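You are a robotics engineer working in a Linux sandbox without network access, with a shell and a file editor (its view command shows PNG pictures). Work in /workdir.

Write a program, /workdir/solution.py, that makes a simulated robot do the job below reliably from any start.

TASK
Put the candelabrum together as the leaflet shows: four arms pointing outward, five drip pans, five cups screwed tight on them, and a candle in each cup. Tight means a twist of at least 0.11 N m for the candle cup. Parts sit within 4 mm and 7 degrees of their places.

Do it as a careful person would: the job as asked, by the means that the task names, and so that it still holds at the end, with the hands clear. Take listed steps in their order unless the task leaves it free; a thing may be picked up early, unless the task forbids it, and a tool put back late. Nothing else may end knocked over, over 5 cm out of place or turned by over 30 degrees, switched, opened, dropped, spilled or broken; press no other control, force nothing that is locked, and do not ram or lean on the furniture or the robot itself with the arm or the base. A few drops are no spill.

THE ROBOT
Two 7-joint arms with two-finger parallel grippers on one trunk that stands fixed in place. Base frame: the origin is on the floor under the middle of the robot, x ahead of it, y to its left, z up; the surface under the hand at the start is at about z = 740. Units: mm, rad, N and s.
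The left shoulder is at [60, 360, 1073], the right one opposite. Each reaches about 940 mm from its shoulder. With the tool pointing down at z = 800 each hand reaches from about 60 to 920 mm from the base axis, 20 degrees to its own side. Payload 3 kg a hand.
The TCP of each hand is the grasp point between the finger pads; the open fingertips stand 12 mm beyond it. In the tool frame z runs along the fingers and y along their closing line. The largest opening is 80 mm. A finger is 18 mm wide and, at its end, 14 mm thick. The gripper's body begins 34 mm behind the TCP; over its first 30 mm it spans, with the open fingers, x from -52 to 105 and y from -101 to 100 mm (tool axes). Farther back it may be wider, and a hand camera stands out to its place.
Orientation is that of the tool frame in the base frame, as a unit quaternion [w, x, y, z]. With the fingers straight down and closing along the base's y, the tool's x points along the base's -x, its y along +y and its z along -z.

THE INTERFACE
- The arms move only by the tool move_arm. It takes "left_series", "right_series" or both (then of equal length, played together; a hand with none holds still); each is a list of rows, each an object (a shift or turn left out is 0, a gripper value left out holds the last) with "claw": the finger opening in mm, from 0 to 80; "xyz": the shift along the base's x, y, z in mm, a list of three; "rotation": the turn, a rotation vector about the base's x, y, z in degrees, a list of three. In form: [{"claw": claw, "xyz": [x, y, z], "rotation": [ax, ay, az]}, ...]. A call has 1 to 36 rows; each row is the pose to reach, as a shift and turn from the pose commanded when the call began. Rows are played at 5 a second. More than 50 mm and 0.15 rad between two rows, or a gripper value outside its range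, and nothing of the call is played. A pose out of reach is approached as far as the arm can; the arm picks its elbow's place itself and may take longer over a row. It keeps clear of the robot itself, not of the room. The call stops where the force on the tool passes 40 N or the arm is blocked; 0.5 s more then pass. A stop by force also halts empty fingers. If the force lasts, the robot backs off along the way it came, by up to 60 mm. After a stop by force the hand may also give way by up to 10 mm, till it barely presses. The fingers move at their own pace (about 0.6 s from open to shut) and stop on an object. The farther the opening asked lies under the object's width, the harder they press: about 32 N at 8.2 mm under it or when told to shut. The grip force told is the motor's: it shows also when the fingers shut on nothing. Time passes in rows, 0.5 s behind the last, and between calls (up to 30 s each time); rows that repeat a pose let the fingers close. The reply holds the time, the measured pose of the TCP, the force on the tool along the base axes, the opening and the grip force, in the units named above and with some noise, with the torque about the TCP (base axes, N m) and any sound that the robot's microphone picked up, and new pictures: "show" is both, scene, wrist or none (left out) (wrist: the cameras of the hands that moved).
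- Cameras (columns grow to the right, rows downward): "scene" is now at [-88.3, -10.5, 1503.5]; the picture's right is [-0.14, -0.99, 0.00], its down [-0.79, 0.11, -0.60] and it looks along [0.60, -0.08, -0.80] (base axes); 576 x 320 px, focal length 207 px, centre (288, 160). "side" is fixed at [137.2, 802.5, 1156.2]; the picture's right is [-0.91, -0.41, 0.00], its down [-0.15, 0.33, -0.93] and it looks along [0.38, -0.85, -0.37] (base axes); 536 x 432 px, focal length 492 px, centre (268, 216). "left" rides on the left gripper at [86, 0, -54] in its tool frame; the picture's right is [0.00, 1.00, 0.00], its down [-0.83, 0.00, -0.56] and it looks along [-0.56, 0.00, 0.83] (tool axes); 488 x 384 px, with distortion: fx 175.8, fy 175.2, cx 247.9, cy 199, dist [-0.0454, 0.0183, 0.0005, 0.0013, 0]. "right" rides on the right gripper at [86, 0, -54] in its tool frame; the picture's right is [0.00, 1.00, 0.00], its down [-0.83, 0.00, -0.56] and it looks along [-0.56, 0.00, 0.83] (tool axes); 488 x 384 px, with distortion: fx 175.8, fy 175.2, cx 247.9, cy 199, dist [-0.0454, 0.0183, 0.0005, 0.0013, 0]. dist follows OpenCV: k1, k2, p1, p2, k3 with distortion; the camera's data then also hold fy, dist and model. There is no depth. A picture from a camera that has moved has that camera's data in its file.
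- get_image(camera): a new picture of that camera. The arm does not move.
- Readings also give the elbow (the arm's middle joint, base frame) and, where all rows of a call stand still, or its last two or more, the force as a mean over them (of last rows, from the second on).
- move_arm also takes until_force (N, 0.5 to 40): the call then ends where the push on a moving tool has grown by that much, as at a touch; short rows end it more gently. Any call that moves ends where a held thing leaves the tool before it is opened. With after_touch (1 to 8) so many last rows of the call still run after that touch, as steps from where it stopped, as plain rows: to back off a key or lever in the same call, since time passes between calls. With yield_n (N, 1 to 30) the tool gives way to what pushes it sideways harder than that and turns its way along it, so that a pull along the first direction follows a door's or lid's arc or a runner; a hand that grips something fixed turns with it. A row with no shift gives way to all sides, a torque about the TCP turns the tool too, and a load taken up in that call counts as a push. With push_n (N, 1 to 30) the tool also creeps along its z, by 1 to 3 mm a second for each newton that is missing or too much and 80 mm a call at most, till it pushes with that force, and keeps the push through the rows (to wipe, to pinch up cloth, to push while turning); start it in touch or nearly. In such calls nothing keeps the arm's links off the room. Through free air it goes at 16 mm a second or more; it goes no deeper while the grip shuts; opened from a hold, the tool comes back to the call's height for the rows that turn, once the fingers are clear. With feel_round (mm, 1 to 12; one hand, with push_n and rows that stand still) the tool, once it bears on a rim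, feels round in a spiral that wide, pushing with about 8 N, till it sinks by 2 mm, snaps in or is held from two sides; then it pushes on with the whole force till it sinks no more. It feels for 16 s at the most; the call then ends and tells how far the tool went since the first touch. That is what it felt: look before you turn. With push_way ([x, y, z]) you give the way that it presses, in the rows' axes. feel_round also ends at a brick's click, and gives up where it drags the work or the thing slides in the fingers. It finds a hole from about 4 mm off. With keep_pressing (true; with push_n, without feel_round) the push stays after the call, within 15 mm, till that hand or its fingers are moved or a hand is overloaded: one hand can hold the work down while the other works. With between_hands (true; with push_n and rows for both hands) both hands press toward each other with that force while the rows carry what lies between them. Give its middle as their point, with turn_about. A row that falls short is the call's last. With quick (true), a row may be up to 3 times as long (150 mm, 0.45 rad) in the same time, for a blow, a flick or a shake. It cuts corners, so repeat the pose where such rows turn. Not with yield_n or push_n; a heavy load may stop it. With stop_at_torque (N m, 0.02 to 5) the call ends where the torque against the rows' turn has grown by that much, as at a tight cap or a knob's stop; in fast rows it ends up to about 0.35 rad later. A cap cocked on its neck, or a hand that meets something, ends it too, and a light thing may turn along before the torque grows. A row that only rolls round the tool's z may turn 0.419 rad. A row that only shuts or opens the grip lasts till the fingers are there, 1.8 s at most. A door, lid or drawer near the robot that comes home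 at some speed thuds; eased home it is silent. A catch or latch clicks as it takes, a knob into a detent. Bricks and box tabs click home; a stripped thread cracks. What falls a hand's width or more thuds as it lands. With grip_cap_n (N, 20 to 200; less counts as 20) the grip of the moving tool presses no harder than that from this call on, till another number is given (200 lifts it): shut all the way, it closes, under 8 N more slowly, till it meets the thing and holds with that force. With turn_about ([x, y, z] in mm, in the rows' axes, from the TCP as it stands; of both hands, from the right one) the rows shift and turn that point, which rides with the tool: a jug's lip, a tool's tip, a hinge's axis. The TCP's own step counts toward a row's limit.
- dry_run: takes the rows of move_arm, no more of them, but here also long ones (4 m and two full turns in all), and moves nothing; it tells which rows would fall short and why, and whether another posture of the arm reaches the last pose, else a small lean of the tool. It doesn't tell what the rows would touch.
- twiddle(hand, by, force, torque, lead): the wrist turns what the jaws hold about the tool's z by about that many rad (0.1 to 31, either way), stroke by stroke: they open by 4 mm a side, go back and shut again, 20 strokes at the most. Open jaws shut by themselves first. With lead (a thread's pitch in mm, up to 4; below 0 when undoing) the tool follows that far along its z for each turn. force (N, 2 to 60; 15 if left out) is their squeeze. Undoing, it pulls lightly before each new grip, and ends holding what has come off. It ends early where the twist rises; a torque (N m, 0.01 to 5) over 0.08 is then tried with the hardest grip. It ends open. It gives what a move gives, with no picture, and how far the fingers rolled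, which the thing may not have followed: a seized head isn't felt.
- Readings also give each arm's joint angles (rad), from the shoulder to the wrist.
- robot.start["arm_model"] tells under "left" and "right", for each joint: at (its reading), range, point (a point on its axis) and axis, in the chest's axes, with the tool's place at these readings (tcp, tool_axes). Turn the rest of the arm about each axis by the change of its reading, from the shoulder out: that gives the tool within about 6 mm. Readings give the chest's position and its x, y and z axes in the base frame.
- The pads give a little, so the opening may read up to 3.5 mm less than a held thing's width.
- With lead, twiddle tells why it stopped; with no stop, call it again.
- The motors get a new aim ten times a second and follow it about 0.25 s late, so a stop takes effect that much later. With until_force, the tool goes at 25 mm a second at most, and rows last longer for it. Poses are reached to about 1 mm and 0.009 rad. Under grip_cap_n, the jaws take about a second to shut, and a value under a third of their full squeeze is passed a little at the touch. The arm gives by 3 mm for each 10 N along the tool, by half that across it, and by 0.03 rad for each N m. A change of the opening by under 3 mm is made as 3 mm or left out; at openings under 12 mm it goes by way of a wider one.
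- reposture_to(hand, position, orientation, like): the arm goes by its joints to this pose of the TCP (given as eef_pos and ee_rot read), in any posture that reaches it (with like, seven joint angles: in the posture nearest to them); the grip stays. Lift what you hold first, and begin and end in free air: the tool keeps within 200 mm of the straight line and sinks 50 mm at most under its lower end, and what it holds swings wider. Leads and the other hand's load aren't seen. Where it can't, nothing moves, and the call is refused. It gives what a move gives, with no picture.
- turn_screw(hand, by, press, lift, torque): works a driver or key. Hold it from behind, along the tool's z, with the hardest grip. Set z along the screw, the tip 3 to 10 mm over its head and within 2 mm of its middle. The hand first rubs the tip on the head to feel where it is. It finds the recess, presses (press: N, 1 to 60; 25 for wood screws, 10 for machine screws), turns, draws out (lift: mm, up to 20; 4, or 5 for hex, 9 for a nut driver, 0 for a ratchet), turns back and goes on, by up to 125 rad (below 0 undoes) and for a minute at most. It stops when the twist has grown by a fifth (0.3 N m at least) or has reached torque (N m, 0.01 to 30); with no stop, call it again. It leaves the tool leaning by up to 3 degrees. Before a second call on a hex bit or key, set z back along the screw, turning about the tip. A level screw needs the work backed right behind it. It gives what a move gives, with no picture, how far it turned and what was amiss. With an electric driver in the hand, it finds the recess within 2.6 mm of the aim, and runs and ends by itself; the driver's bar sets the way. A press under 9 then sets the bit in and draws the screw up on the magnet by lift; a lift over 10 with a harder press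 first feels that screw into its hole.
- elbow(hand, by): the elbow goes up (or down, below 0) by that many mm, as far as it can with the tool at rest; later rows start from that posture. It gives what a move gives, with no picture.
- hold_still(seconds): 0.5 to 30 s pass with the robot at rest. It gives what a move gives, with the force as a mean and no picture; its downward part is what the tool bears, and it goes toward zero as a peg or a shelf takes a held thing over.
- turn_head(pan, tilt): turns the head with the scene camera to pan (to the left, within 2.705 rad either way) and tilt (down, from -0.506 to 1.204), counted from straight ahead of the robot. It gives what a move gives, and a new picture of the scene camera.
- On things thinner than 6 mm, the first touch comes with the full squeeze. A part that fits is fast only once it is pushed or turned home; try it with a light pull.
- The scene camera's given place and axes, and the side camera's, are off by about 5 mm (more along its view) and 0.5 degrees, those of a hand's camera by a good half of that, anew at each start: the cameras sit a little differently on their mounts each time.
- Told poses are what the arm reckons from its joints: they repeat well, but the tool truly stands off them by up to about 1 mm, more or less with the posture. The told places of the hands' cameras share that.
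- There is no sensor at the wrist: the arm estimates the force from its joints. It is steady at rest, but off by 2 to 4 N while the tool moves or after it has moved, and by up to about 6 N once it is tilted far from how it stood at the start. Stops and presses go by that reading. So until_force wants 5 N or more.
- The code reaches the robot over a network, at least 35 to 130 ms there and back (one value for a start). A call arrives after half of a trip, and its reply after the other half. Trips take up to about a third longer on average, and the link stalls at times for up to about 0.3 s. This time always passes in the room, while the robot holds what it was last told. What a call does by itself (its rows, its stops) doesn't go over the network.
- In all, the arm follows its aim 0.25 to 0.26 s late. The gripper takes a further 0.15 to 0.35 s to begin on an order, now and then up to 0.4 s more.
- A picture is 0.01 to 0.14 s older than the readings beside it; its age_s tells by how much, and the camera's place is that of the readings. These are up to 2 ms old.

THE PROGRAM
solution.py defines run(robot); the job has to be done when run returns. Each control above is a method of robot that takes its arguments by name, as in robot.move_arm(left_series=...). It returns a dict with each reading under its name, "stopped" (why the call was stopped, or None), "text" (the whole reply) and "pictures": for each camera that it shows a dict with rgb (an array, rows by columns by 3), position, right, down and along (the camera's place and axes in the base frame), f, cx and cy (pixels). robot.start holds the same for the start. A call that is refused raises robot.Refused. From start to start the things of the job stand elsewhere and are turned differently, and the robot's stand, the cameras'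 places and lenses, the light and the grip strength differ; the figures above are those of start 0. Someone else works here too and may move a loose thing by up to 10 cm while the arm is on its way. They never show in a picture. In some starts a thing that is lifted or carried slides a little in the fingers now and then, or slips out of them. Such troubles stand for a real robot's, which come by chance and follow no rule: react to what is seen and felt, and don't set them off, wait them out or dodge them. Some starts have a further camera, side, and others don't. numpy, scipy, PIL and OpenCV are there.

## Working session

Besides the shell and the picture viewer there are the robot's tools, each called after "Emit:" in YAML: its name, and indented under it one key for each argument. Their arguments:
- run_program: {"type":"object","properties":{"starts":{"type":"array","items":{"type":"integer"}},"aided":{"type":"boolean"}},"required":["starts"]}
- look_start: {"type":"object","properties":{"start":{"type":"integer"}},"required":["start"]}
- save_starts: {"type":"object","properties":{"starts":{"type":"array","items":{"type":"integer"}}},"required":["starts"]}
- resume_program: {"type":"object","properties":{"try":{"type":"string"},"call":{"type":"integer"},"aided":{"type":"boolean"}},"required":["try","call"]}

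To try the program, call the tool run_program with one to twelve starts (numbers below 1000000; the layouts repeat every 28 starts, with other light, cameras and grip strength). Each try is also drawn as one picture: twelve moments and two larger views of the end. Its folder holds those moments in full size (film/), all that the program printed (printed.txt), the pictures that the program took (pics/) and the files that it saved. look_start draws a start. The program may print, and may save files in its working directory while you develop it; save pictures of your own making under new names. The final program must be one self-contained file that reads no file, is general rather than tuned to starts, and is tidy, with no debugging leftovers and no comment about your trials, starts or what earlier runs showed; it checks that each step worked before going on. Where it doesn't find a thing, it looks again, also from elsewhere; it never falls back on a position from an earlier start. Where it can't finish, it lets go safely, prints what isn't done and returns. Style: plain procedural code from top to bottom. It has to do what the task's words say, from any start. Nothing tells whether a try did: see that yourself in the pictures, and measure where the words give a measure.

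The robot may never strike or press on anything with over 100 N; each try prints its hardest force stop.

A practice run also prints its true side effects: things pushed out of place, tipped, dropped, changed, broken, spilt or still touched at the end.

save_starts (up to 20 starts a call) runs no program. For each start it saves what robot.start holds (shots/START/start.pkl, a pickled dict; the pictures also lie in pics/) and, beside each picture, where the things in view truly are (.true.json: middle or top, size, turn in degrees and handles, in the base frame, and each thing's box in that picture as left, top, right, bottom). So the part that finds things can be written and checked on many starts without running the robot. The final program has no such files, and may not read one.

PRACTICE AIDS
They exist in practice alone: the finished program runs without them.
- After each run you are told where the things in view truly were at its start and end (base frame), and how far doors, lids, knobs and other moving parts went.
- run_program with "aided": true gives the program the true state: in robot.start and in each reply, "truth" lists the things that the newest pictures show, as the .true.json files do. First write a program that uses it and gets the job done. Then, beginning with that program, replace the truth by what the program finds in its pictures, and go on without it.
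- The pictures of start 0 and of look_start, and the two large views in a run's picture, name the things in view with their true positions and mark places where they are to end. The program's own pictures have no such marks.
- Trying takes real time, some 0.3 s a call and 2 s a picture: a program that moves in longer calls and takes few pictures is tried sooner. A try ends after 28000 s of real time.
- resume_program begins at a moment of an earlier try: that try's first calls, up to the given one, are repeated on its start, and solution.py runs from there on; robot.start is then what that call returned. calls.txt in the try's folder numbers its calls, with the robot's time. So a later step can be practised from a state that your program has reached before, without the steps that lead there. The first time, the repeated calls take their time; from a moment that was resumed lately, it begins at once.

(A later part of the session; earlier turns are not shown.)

View /workdir/view/s0_side.png

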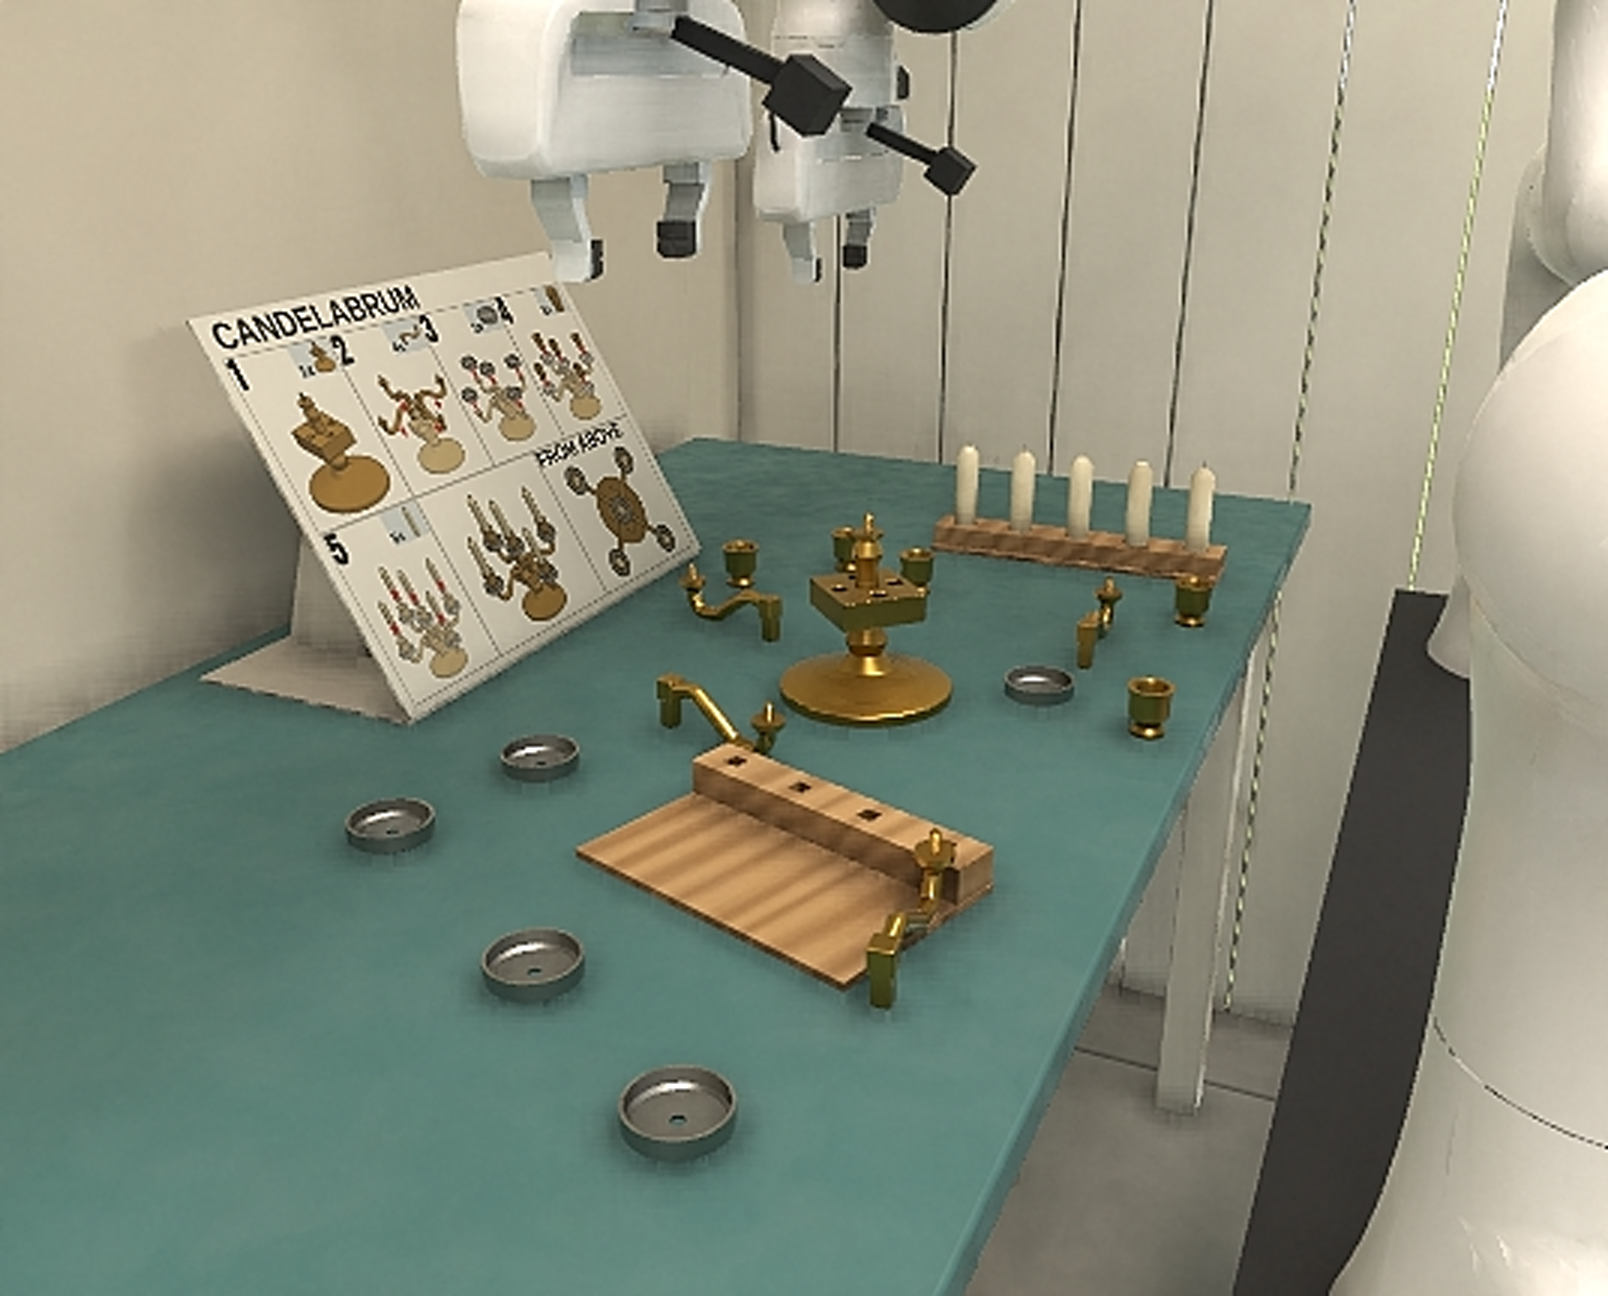

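View /workdir/view/m_side0.png

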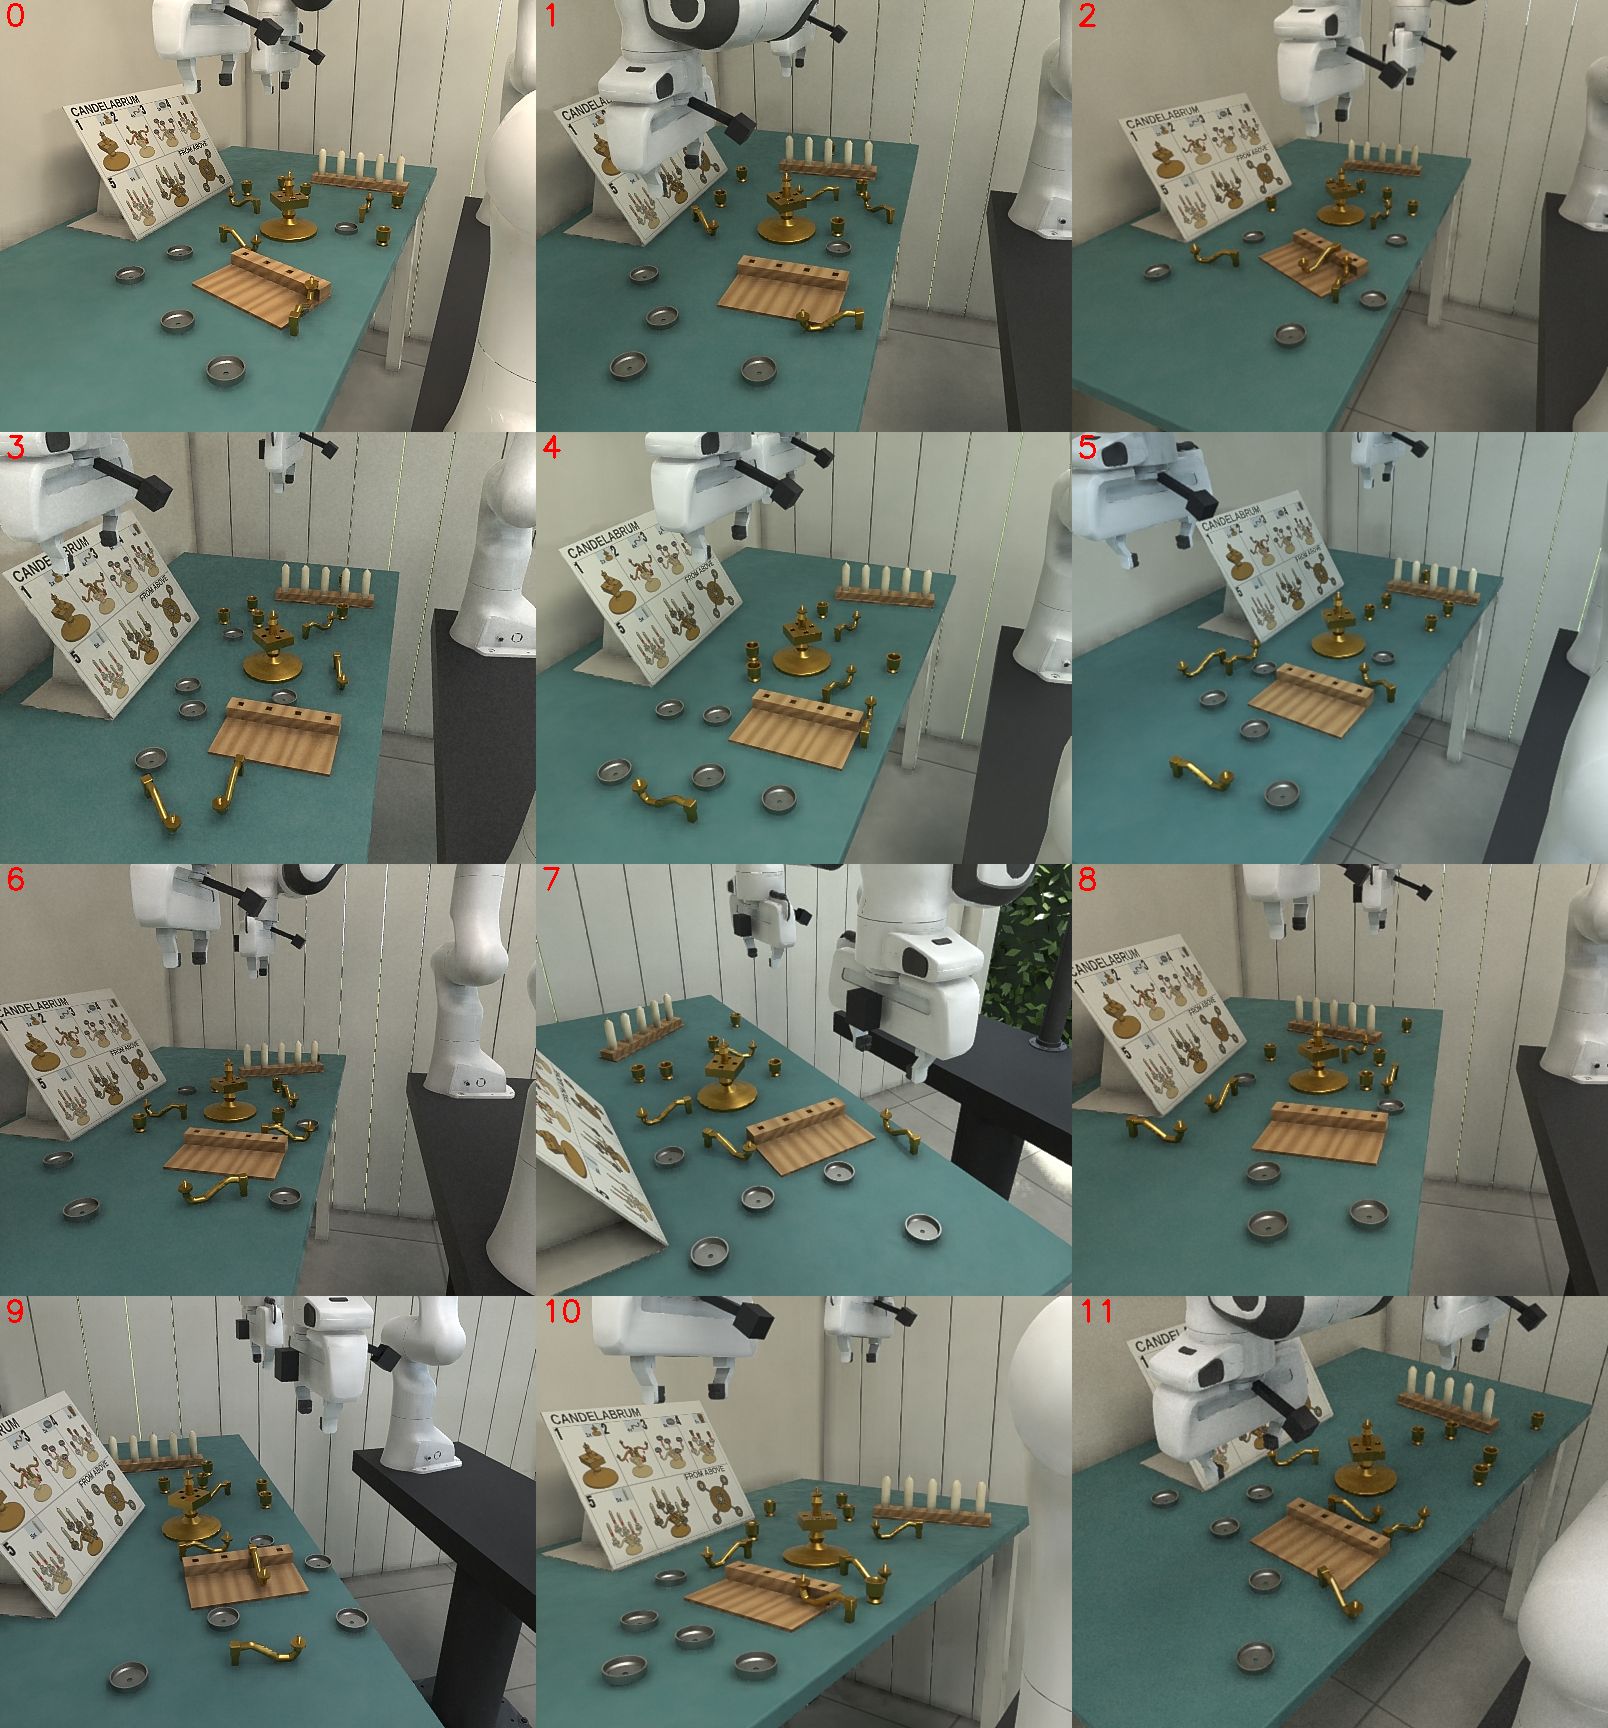

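View /workdir/view/m_side1.png

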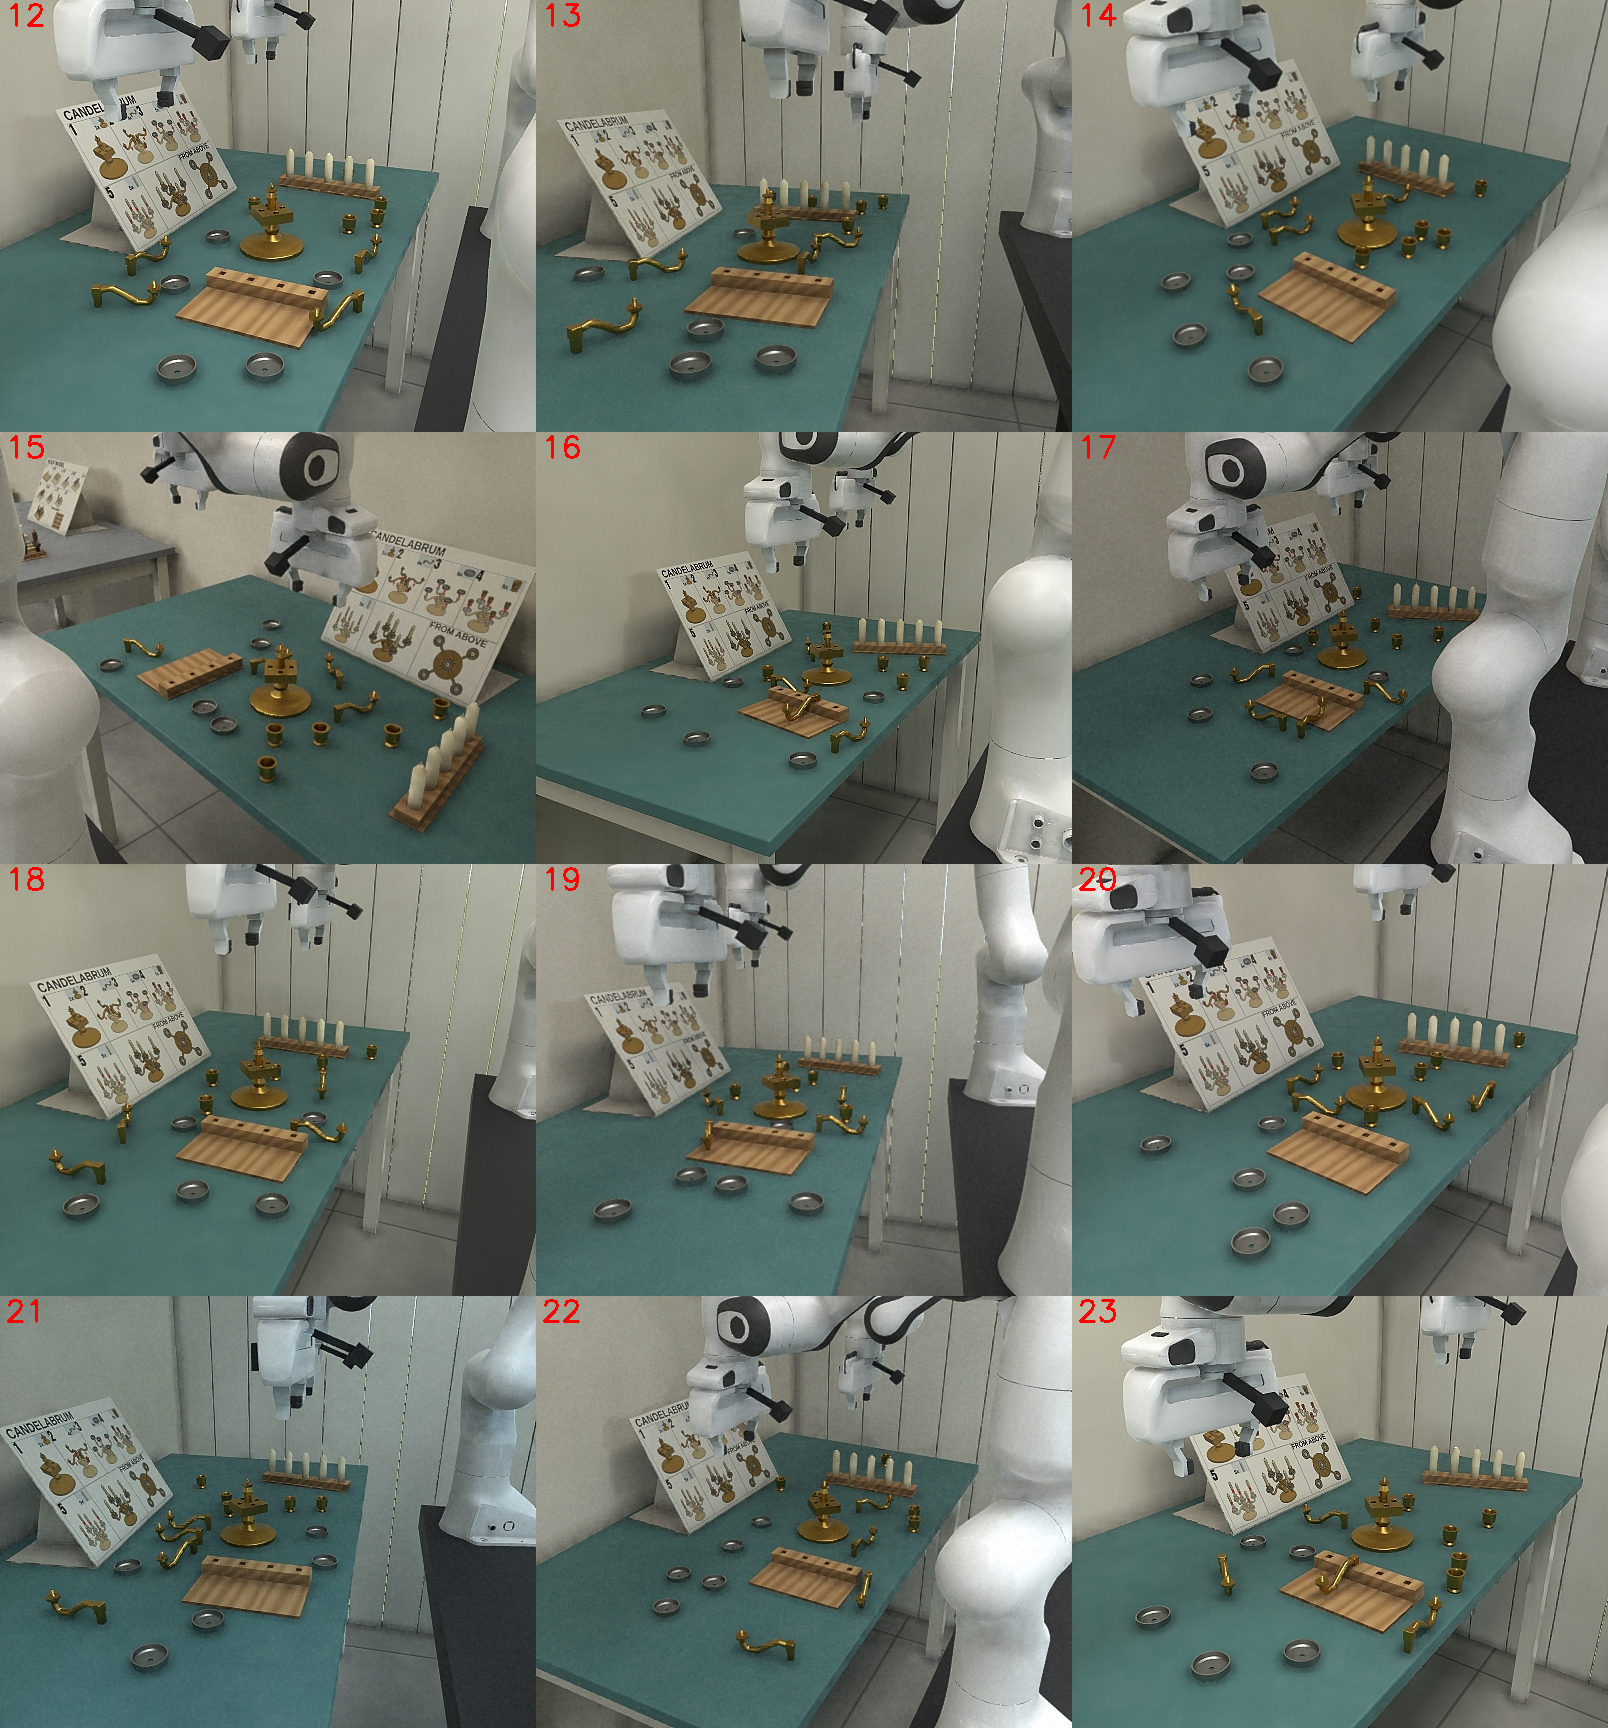

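View /workdir/view/m_scene0.png

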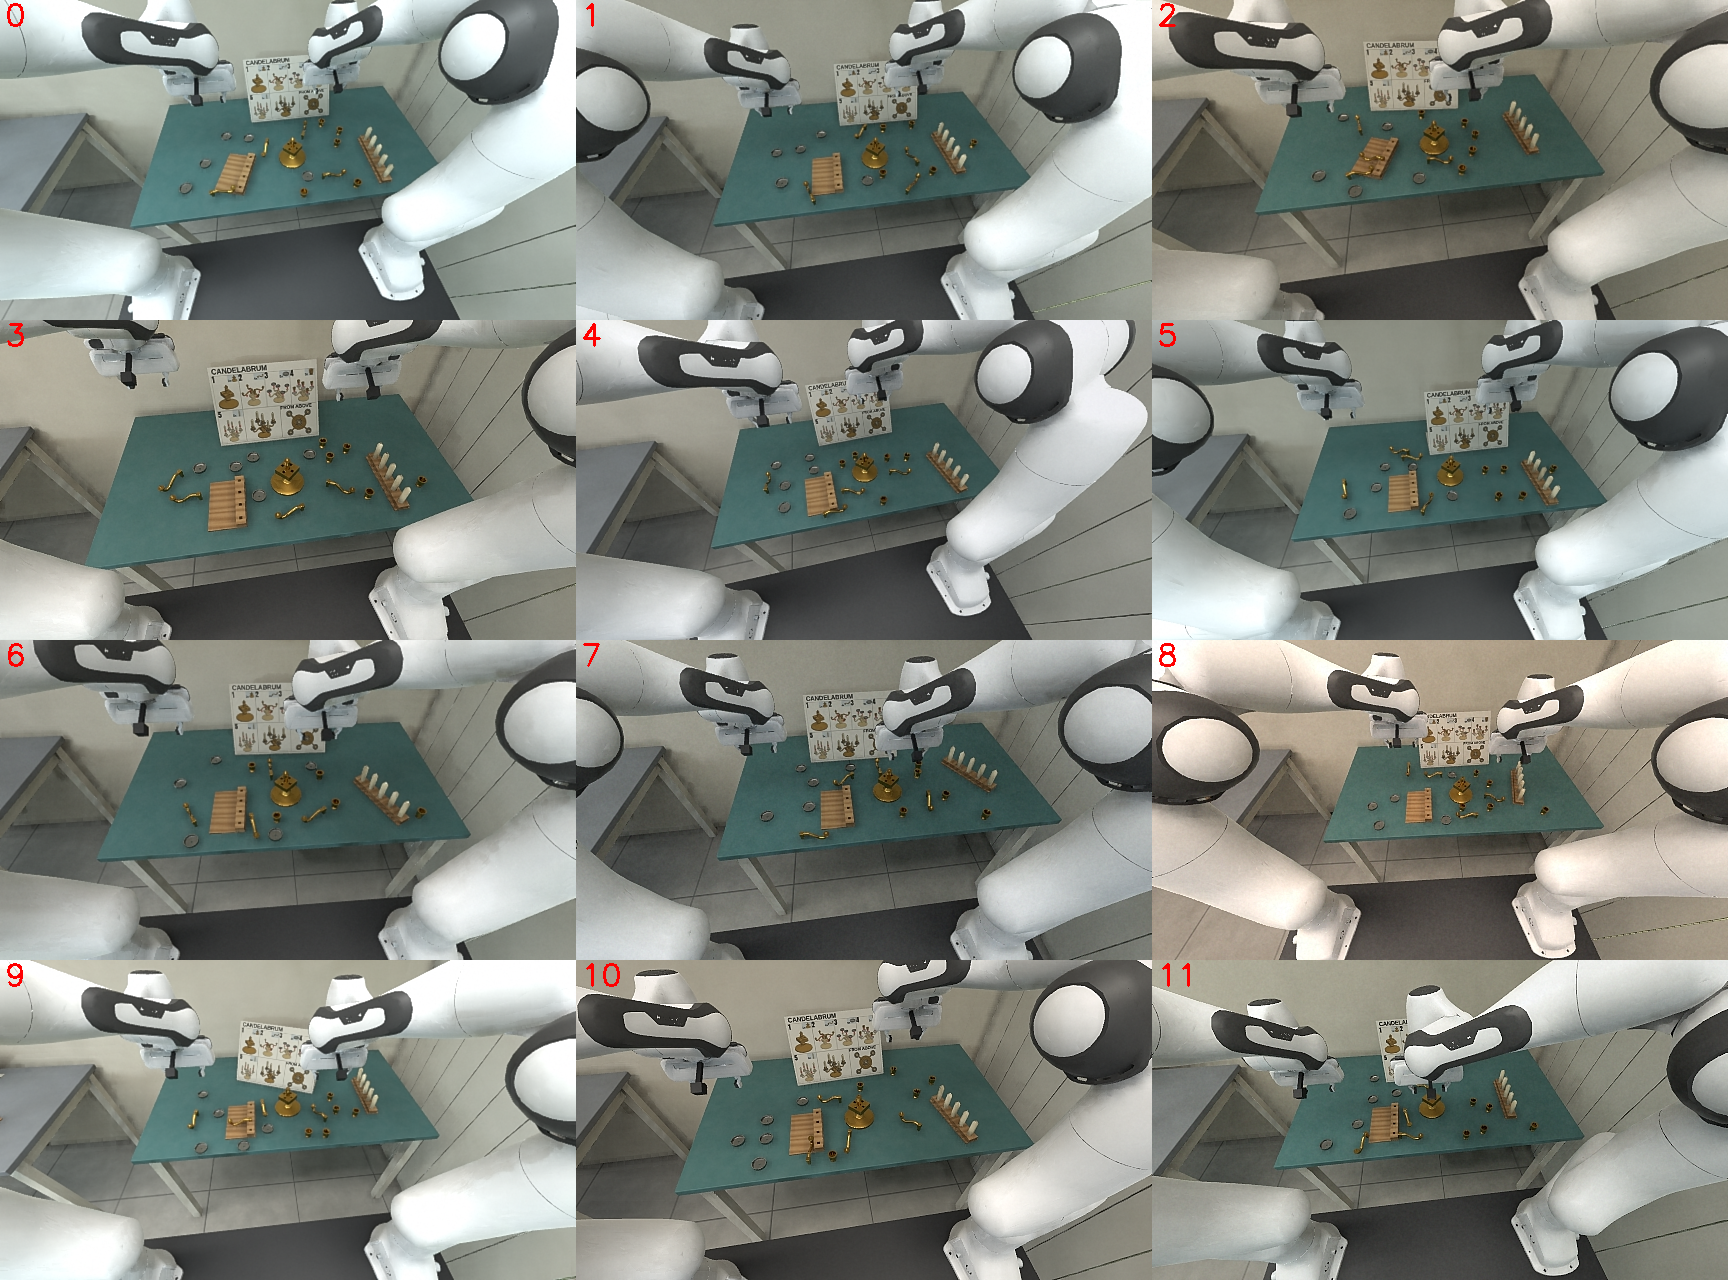

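```bash
cd /workdir && cat > dev/a.py <<'E'
import pickle,json,glob,numpy as np,cv2
names=set()
for s in range(28):
    T={}
    for f in glob.glob(f'shots/{s}/pics/*.true.json'):
        j=json.load(open(f))
        for t in j['things']:
            T[(t['name'],tuple(t.get('centre',t.get('top',[]))))]=t
            names.add(t['name'])
    d=pickle.load(open(f'shots/{s}/start.pkl','rb'))
    print(s,d['left_eef_pos'],d['right_eef_pos'],d['chest position'],d['head pan, tilt'],list(d['pictures']), [ (round(d['pictures'][c]['f']),d['pictures'][c]['rgb'].shape[:2]) for c in d['pictures']])
    for n in ['candelabrum arm','candle cup','drip pan','short candle']:
        print('   ',n[-4:],' '.join(('(%d,%d,%d'%tuple(t['centre']))+((' y%d t%d'%(t['yaw'],t['tilt'])) if n[-3:]=='arm' or t['tilt']>0 else '')+')' for k,t in sorted(T.items()) if k[0]==n), set(tuple(t['size']) for k,t in T.items() if k[0]==n))
print(names)
E
python3 dev/a.py
```

```text
0 [508.2, 179.1, 1082.6] [588.3, -251.8, 1023.5] [0.2, 0.1, 1073.0] [-0.138, 0.923] ['scene', 'right', 'left', 'side'] [(207, (320, 576)), (176, (384, 488)), (176, (384, 488)), (492, (432, 536))]
     arm (349,202,766 y-86 t3) (366,-260,761 y-87 t2) (551,19,761 y164 t2) (646,-182,761 y-19 t2) {(106.0, 22.0, 46.0)}
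     cup (296,-116,756) (615,-356,756) {(29.0, 28.0, 32.0)}
     pan (381,-150,746) (394,363,746) (513,296,746) (641,97,746) (670,209,746) {(50.0, 48.0, 12.0)}
    ndle (330,-471,790) (383,-469,790) (436,-468,790) (489,-467,790) (542,-466,790) {(20.0, 20.0, 90.0)}
1 [629.3, 218.1, 1017.0] [616.2, -277.4, 1061.9] [-0.1, 0.2, 1072.9] [-0.136, 0.85] ['scene', 'right', 'left', 'side'] [(223, (320, 576)), (176, (384, 488)), (176, (384, 488)), (509, (432, 536))]
     arm (420,-278,761 y-44 t2) (436,140,761 y21 t2) (570,-315,761 y18 t2) (764,-107,761 y141 t2) {(106.0, 22.0, 46.0)}
     cup (488,-165,756) (607,-630,756) {(29.0, 28.0, 32.0)}
     pan (471,-98,746) (510,260,746) (690,302,746) (698,192,746) (791,92,746) {(50.0, 48.0, 12.0)}
    ndle (479,-502,790) (531,-498,790) (584,-495,790) (637,-491,790) (690,-487,790) {(20.0, 20.0, 90.0)}
2 [509.3, 255.5, 1072.0] [518.9, -176.5, 1070.6] [-0.0, -0.2, 1073.2] [-0.157, 0.862] ['scene', 'right', 'left', 'side'] [(249, (320, 576)), (176, (384, 488)), (176, (384, 488)), (426, (432, 536))]
     arm (516,194,766 y-80 t3) (540,-110,761 y-96 t2) (580,154,769 y68 t3) (791,219,761 y12 t2) {(106.0, 22.0, 46.0)}
     cup (570,-247,756) (660,-280,756) {(29.0, 28.0, 32.0)}
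     pan (445,214,746) (473,-20,746) (534,354,746) (779,96,746) (868,299,746) {(50.0, 48.0, 12.0)}
    ndle (561,-497,790) (613,-492,790) (666,-487,790) (719,-482,790) (772,-477,790) {(20.0, 20.0, 90.0)}
3 [618.4, 274.7, 1108.1] [523.7, -302.4, 1076.9] [-0.1, -0.1, 1073.0] [-0.141, 0.904] ['scene', 'right', 'left', 'side'] [(258, (320, 576)), (176, (384, 488)), (176, (384, 488)), (496, (432, 536))]
     arm (355,-88,761 y106 t2) (430,-283,761 y-122 t2) (464,262,761 y90 t2) (544,322,761 y139 t2) {(106.0, 22.0, 46.0)}
     cup (579,-281,756) (664,-273,756) {(29.0, 28.0, 32.0)}
     pan (445,9,746) (595,89,746) (608,228,746) (619,-209,746) (635,18,746) {(50.0, 48.0, 12.0)}
    ndle (343,-475,790) (396,-471,790) (449,-468,790) (502,-464,790) (555,-461,790) {(20.0, 20.0, 90.0)}
4 [526.8, 157.1, 1098.0] [614.6, -201.6, 1080.4] [0.0, -0.2, 1073.0] [-0.211, 0.902] ['scene', 'right', 'left', 'side'] [(205, (320, 576)), (176, (384, 488)), (176, (384, 488)), (500, (432, 536))]
     arm (353,16,761 y-80 t2) (435,-74,761 y-103 t2) (496,-312,761 y-101 t2) (567,300,761 y-3 t2) {(106.0, 22.0, 46.0)}
     cup (599,-276,756) (607,-51,756) {(29.0, 28.0, 32.0)}
     pan (423,227,746) (541,227,746) (608,90,746) (680,273,746) (698,106,746) {(50.0, 48.0, 12.0)}
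    ndle (362,-552,790) (414,-543,790) (466,-533,790) (518,-524,790) (570,-514,790) {(20.0, 20.0, 90.0)}
5 [645.1, 255.1, 1070.7] [589.4, -325.6, 1082.5] [0.1, -0.0, 1072.9] [-0.131, 0.855] ['scene', 'right', 'left', 'side'] [(217, (320, 576)), (176, (384, 488)), (176, (384, 488)), (467, (432, 536))]
     arm (442,-29,761 y-29 t2) (560,323,761 y-172 t2) (731,20,761 y-90 t2) (787,83,761 y71 t2) {(106.0, 22.0, 46.0)}
     cup (428,-434,756) (590,-405,756) {(29.0, 28.0, 32.0)}
     pan (442,289,746) (477,-140,746) (568,191,746) (675,22,746) (693,156,746) {(50.0, 48.0, 12.0)}
    ndle (403,-551,790) (456,-548,790) (509,-545,790) (562,-542,790) (615,-539,790) {(20.0, 20.0, 90.0)}
6 [538.8, 295.0, 1101.4] [546.3, -145.3, 1058.4] [0.0, 0.0, 1073.0] [-0.063, 0.859] ['scene', 'right', 'left', 'side'] [(254, (320, 576)), (176, (384, 488)), (176, (384, 488)), (442, (432, 536))]
     arm (436,74,761 y-168 t2) (471,-144,761 y116 t2) (510,310,761 y29 t2) (733,7,761 y2 t2) {(106.0, 22.0, 46.0)}
     cup (472,-8,756) (682,-199,756) {(29.0, 28.0, 32.0)}
     pan (402,292,746) (407,0,746) (686,385,746) (754,-173,746) (825,252,746) {(50.0, 48.0, 12.0)}
    ndle (449,-464,790) (496,-441,790) (544,-418,790) (592,-395,790) (640,-372,790) {(20.0, 20.0, 90.0)}
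7 [627.5, 251.4, 1018.7] [537.6, -222.5, 1018.3] [-0.2, 0.1, 1073.0] [-0.122, 0.831] ['scene', 'right', 'left', 'side'] [(250, (320, 576)), (176, (384, 488)), (176, (384, 488)), (484, (432, 536))]
     arm (445,106,761 y-97 t2) (551,-354,761 y171 t2) (724,-18,761 y119 t2) (783,-184,761 y0 t2) {(106.0, 22.0, 46.0)}
     cup (459,-551,756) (724,-352,756) {(29.0, 28.0, 32.0)}
     pan (570,294,746) (597,132,746) (739,116,746) (818,-57,746) (842,174,746) {(50.0, 48.0, 12.0)}
    ndle (618,-640,790) (663,-612,790) (707,-584,790) (752,-556,790) (797,-528,790) {(20.0, 20.0, 90.0)}
8 [562.6, 107.1, 1083.9] [505.0, -313.8, 1040.7] [0.1, 0.1, 1073.0] [-0.059, 0.867] ['scene', 'right', 'left', 'side'] [(192, (320, 576)), (176, (384, 488)), (176, (384, 488)), (502, (432, 536))]
     arm (446,-159,761 y86 t2) (548,-318,761 y-112 t2) (743,-8,761 y86 t2) (791,136,761 y179 t2) {(106.0, 22.0, 46.0)}
     cup (488,-281,756) (653,-314,756) {(29.0, 28.0, 32.0)}
     pan (421,256,746) (433,-59,746) (539,306,746) (585,199,746) (747,-117,746) {(50.0, 48.0, 12.0)}
    ndle (534,-442,790) (586,-455,790) (637,-468,790) (688,-482,790) (740,-495,790) {(20.0, 20.0, 90.0)}
9 [554.5, 248.0, 1069.8] [511.9, -219.2, 1062.1] [0.1, -0.0, 1073.0] [-0.11, 0.833] ['scene', 'right', 'left', 'side'] [(224, (320, 576)), (176, (384, 488)), (176, (384, 488)), (514, (432, 536))]
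     arm (604,121,769 y90 t3) (630,-238,761 y28 t2) (639,329,761 y171 t2) (681,15,761 y-173 t2) {(106.0, 22.0, 46.0)}
     cup (615,-410,756) (736,-317,756) {(29.0, 28.0, 32.0)}
     pan (486,106,746) (492,279,746) (568,2,746) (685,227,746) (829,320,746) {(50.0, 48.0, 12.0)}
    ndle (641,-497,790) (694,-498,790) (747,-498,790) (800,-499,790) (853,-499,790) {(20.0, 20.0, 90.0)}
10 [494.3, 302.2, 1057.7] [594.8, -244.5, 1100.8] [-0.1, -0.1, 1072.9] [-0.164, 0.84] ['scene', 'right', 'left', 'side'] [(247, (320, 576)), (176, (384, 488)), (176, (384, 488)), (594, (432, 536))]
     arm (449,101,766 y-8 t3) (463,-41,761 y166 t2) (531,-297,761 y39 t2) (708,15,761 y80 t2) {(106.0, 22.0, 46.0)}
     cup (410,22,756) (765,-471,756) {(29.0, 28.0, 32.0)}
     pan (426,283,746) (536,269,746) (542,375,746) (634,276,746) (725,134,746) {(50.0, 48.0, 12.0)}
    ndle (432,-508,790) (483,-495,790) (535,-482,790) (586,-470,790) (638,-457,790) {(20.0, 20.0, 90.0)}
11 [494.0, 344.2, 1005.6] [409.5, -34.2, 1045.3] [-0.0, -0.1, 1072.8] [-0.106, 0.892] ['scene', 'right', 'left', 'side'] [(211, (320, 576)), (176, (384, 488)), (176, (384, 488)), (569, (432, 536))]
     arm (419,257,761 y161 t2) (433,54,761 y-101 t2) (532,67,761 y-168 t2) (749,-8,761 y44 t2) {(106.0, 22.0, 46.0)}
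     cup (432,-261,756) (554,-318,756) {(29.0, 28.0, 32.0)}
     pan (440,410,746) (536,293,746) (687,237,746) (718,121,746) (845,243,746) {(50.0, 48.0, 12.0)}
    ndle (516,-411,790) (569,-414,790) (621,-417,790) (674,-420,790) (727,-423,790) {(20.0, 20.0, 90.0)}
12 [500.1, 254.2, 1075.1] [583.2, -255.3, 1084.1] [-0.0, 0.1, 1072.9] [-0.246, 0.935] ['scene', 'right', 'left', 'side'] [(205, (320, 576)), (176, (384, 488)), (176, (384, 488)), (523, (432, 536))]
     arm (304,100,761 y64 t2) (310,-112,761 y-96 t2) (618,182,761 y-153 t2) (668,53,761 y-99 t2) {(106.0, 22.0, 46.0)}
     cup (380,-235,756) (477,-575,756) {(29.0, 28.0, 32.0)}
     pan (352,-9,746) (355,243,746) (457,292,746) (582,106,746) (610,-94,746) {(50.0, 48.0, 12.0)}
    ndle (397,-473,790) (450,-475,790) (503,-478,790) (556,-480,790) (609,-483,790) {(20.0, 20.0, 90.0)}
13 [485.6, 364.6, 1067.1] [478.8, -77.8, 1011.2] [0.1, -0.1, 1073.0] [-0.106, 0.826] ['scene', 'right', 'left', 'side'] [(232, (320, 576)), (176, (384, 488)), (176, (384, 488)), (505, (432, 536))]
     arm (517,-71,761 y-146 t2) (550,44,761 y-92 t2) (740,379,761 y-111 t2) (796,153,761 y-132 t2) {(106.0, 22.0, 46.0)}
     cup (517,-367,756) (655,-391,756) {(29.0, 28.0, 32.0)}
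     pan (505,382,746) (598,423,746) (620,335,746) (737,-104,746) (909,196,746) {(50.0, 48.0, 12.0)}
    ndle (546,-300,790) (599,-298,790) (652,-297,790) (705,-296,790) (758,-295,790) {(20.0, 20.0, 90.0)}
14 [546.7, 303.1, 1084.4] [554.5, -122.5, 1027.6] [0.0, 0.0, 1073.1] [-0.014, 0.86] ['scene', 'right', 'left', 'side'] [(205, (320, 576)), (176, (384, 488)), (176, (384, 488)), (511, (432, 536))]
     arm (555,287,761 y-19 t2) (571,-197,761 y-106 t2) (660,50,761 y-104 t2) (729,11,761 y-94 t2) {(106.0, 22.0, 46.0)}
     cup (432,-362,756) (489,50,756) {(29.0, 28.0, 32.0)}
     pan (444,355,746) (587,372,746) (647,210,746) (719,298,746) (732,130,746) {(50.0, 48.0, 12.0)}
    ndle (514,-324,790) (567,-326,790) (620,-328,790) (673,-330,790) (726,-332,790) {(20.0, 20.0, 90.0)}
15 [650.2, 163.4, 1082.0] [572.0, -306.5, 1015.3] [0.0, 0.1, 1072.9] [-0.284, 0.899] ['scene', 'right', 'left', 'side'] [(259, (320, 576)), (176, (384, 488)), (176, (384, 488)), (526, (432, 536))]
     arm (501,165,761 y-64 t2) (670,-335,761 y-12 t2) (676,-89,761 y-12 t2) (748,-210,761 y55 t2) {(106.0, 22.0, 46.0)}
     cup (492,-293,756) (785,-448,756) {(29.0, 28.0, 32.0)}
     pan (411,164,746) (453,-194,746) (462,-121,746) (736,15,746) (832,80,746) {(50.0, 48.0, 12.0)}
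    ndle (521,-562,790) (574,-554,790) (626,-547,790) (679,-540,790) (731,-532,790) {(20.0, 20.0, 90.0)}
16 [510.4, 240.8, 1074.9] [599.2, -240.5, 1106.9] [0.1, -0.1, 1072.9] [-0.049, 0.866] ['scene', 'right', 'left', 'side'] [(237, (320, 576)), (176, (384, 488)), (176, (384, 488)), (594, (432, 536))]
     arm (388,216,761 y-104 t2) (525,158,769 y77 t3) (621,34,761 y179 t2) (718,-245,761 y-53 t2) {(106.0, 22.0, 46.0)}
     cup (405,-279,756) (405,-117,756) {(29.0, 28.0, 32.0)}
     pan (429,328,746) (437,-19,746) (645,346,746) (771,51,746) (811,281,746) {(50.0, 48.0, 12.0)}
    ndle (422,-453,790) (470,-432,790) (519,-411,790) (567,-390,790) (616,-368,790) {(20.0, 20.0, 90.0)}
17 [562.1, 356.1, 1061.0] [630.7, -119.6, 1104.4] [-0.1, -0.1, 1072.9] [-0.154, 0.906] ['scene', 'right', 'left', 'side'] [(192, (320, 576)), (176, (384, 488)), (176, (384, 488)), (594, (432, 536))]
     arm (405,60,761 y-179 t2) (471,235,766 y-82 t3) (557,281,761 y-1 t2) (702,162,761 y58 t2) {(106.0, 22.0, 46.0)}
     cup (517,-185,756) (709,-77,756) {(29.0, 28.0, 32.0)}
     pan (445,412,746) (467,-13,746) (682,344,746) (718,-9,746) (791,238,746) {(50.0, 48.0, 12.0)}
    ndle (445,-480,790) (492,-456,790) (539,-432,790) (586,-407,790) (633,-383,790) {(20.0, 20.0, 90.0)}
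18 [507.0, 116.3, 1110.0] [546.5, -342.6, 1057.1] [-0.1, -0.0, 1072.9] [-0.197, 0.887] ['scene', 'right', 'left', 'side'] [(230, (320, 576)), (176, (384, 488)), (176, (384, 488)), (500, (432, 536))]
     arm (420,-24,761 y-171 t2) (476,-232,761 y105 t2) (744,243,761 y0 t2) (772,82,761 y-59 t2) {(106.0, 22.0, 46.0)}
     cup (521,-380,756) (667,-46,756) {(29.0, 28.0, 32.0)}
     pan (422,199,746) (449,-90,746) (546,215,746) (676,26,746) (677,310,746) {(50.0, 48.0, 12.0)}
    ndle (512,-501,790) (565,-502,790) (618,-503,790) (671,-504,790) (724,-505,790) {(20.0, 20.0, 90.0)}
19 [526.1, 335.1, 1049.3] [650.2, -195.4, 1068.1] [0.1, -0.0, 1073.2] [-0.105, 0.901] ['scene', 'right', 'left', 'side'] [(231, (320, 576)), (176, (384, 488)), (176, (384, 488)), (469, (432, 536))]
     arm (384,-7,761 y-176 t2) (414,-178,761 y98 t2) (614,124,766 y113 t3) (700,-73,761 y-44 t2) {(106.0, 22.0, 46.0)}
     cup (388,-75,756) (682,-163,756) {(29.0, 28.0, 32.0)}
     pan (381,285,746) (507,262,746) (508,6,746) (582,251,746) (637,374,746) {(50.0, 48.0, 12.0)}
    ndle (387,-497,790) (439,-507,790) (491,-518,790) (543,-528,790) (595,-538,790) {(20.0, 20.0, 90.0)}
20 [642.9, 274.3, 1038.0] [581.7, -169.0, 1106.0] [0.1, -0.2, 1072.8] [-0.288, 0.878] ['scene', 'right', 'left', 'side'] [(204, (320, 576)), (176, (384, 488)), (176, (384, 488)), (526, (432, 536))]
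     arm (409,-242,761 y88 t2) (454,-121,761 y158 t2) (649,-32,761 y-157 t2) (744,-107,761 y-91 t2) {(106.0, 22.0, 46.0)}
     cup (463,-614,756) (753,-234,756) {(29.0, 28.0, 32.0)}
     pan (485,238,746) (491,310,746) (593,211,746) (683,64,746) (794,231,746) {(50.0, 48.0, 12.0)}
    ndle (467,-475,790) (519,-465,790) (571,-455,790) (623,-445,790) (675,-435,790) {(20.0, 20.0, 90.0)}
21 [407.7, 47.3, 1068.1] [446.3, -314.9, 1040.1] [-0.0, 0.0, 1073.0] [-0.346, 0.871] ['scene', 'right', 'left', 'side'] [(204, (320, 576)), (176, (384, 488)), (176, (384, 488)), (464, (432, 536))]
     arm (644,-48,761 y72 t2) (681,-135,761 y3 t2) (689,-207,761 y8 t2) (724,162,761 y-5 t2) {(106.0, 22.0, 46.0)}
     cup (409,-393,756) (486,-374,756) {(29.0, 28.0, 32.0)}
     pan (365,-105,746) (400,-246,746) (515,131,746) (563,231,746) (725,2,746) {(50.0, 48.0, 12.0)}
    ndle (379,-577,790) (431,-586,790) (484,-595,790) (536,-604,790) (588,-613,790) {(20.0, 20.0, 90.0)}
22 [566.8, 179.4, 1065.5] [542.6, -344.5, 1021.8] [-0.0, -0.0, 1073.1] [-0.18, 0.908] ['scene', 'right', 'left', 'side'] [(247, (320, 576)), (176, (384, 488)), (176, (384, 488)), (594, (432, 536))]
     arm (349,75,761 y102 t2) (427,-119,761 y-97 t2) (436,312,761 y10 t2) (479,-324,761 y-135 t2) {(106.0, 22.0, 46.0)}
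     cup (372,-319,756) (569,-651,756) {(29.0, 28.0, 32.0)}
     pan (640,171,746) (670,287,746) (693,22,746) (698,-116,746) (725,179,746) {(50.0, 48.0, 12.0)}
    ndle (442,-472,790) (495,-469,790) (548,-467,790) (600,-464,790) (653,-462,790) {(20.0, 20.0, 90.0)}
23 [629.0, 224.4, 1018.2] [537.7, -235.8, 1102.3] [-0.1, -0.0, 1073.2] [-0.188, 0.836] ['scene', 'right', 'left', 'side'] [(263, (320, 576)), (176, (384, 488)), (176, (384, 488)), (535, (432, 536))]
     arm (430,41,761 y-87 t2) (602,11,769 y90 t3) (761,111,761 y143 t2) (782,-189,761 y13 t2) {(106.0, 22.0, 46.0)}
     cup (445,-102,756) (464,-161,756) {(29.0, 28.0, 32.0)}
     pan (538,183,746) (617,273,746) (727,-50,746) (772,247,746) (833,-27,746) {(50.0, 48.0, 12.0)}
    ndle (529,-664,790) (578,-644,790) (628,-624,790) (677,-604,790) (726,-584,790) {(20.0, 20.0, 90.0)}
24 [617.3, 282.1, 1091.6] [526.0, -142.8, 1080.7] [0.1, -0.1, 1073.0] [-0.084, 0.848] ['scene', 'right', 'left', 'side'] [(253, (320, 576)), (176, (384, 488)), (176, (384, 488)), (461, (432, 536))]
     arm (419,-126,761 y-51 t2) (652,-208,761 y-22 t2) (709,-15,761 y-178 t2) (821,188,761 y10 t2) {(106.0, 22.0, 46.0)}
     cup (479,-254,756) (733,-359,756) {(29.0, 28.0, 32.0)}
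     pan (398,1,746) (436,286,746) (520,241,746) (643,332,746) (678,81,746) {(50.0, 48.0, 12.0)}
    ndle (387,-456,790) (439,-453,790) (492,-449,790) (545,-446,790) (598,-443,790) {(20.0, 20.0, 90.0)}
25 [538.2, 326.3, 1005.4] [652.1, -152.2, 1076.8] [-0.1, -0.1, 1073.1] [-0.15, 0.838] ['scene', 'right', 'left', 'side'] [(230, (320, 576)), (176, (384, 488)), (176, (384, 488)), (512, (432, 536))]
     arm (497,-72,761 y-108 t2) (505,-201,761 y-120 t2) (786,69,761 y-33 t2) (787,-47,761 y-76 t2) {(106.0, 22.0, 46.0)}
     cup (595,-404,756) (802,-265,756) {(29.0, 28.0, 32.0)}
     pan (438,69,746) (537,195,746) (558,293,746) (683,335,746) (793,170,746) {(50.0, 48.0, 12.0)}
    ndle (600,-518,790) (652,-507,790) (704,-497,790) (756,-486,790) (808,-475,790) {(20.0, 20.0, 90.0)}
26 [587.1, 211.1, 1108.4] [463.8, -234.0, 1052.8] [0.1, -0.1, 1072.9] [-0.264, 0.888] ['scene', 'right', 'left', 'side'] [(228, (320, 576)), (176, (384, 488)), (176, (384, 488)), (514, (432, 536))]
     arm (385,-109,761 y167 t2) (397,-181,761 y10 t2) (485,266,761 y144 t2) (509,-350,761 y-159 t2) {(106.0, 22.0, 46.0)}
     cup (389,-483,756) (801,-423,756) {(29.0, 28.0, 32.0)}
     pan (399,164,746) (666,-73,746) (679,43,746) (734,193,746) (743,-185,746) {(50.0, 48.0, 12.0)}
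    ndle (411,-587,790) (464,-579,790) (516,-570,790) (568,-561,790) (620,-553,790) {(20.0, 20.0, 90.0)}
27 [573.4, 348.0, 1076.1] [541.5, -158.6, 1045.1] [-0.0, -0.0, 1073.0] [0.005, 0.822] ['scene', 'right', 'left', 'side'] [(222, (320, 576)), (176, (384, 488)), (176, (384, 488)), (537, (432, 536))]
     arm (478,21,761 y123 t2) (697,163,766 y-168 t3) (796,16,761 y-100 t2) (821,209,761 y-120 t2) {(106.0, 22.0, 46.0)}
     cup (548,-122,756) (707,-323,756) {(29.0, 28.0, 32.0)}
     pan (468,303,746) (603,289,746) (648,60,746) (715,312,746) (717,223,746) {(50.0, 48.0, 12.0)}
    ndle (524,-442,790) (577,-446,790) (630,-449,790) (683,-453,790) (736,-457,790) {(20.0, 20.0, 90.0)}
{'drip pan', 'candle cup', 'short candle', 'candelabrum arm'}
```

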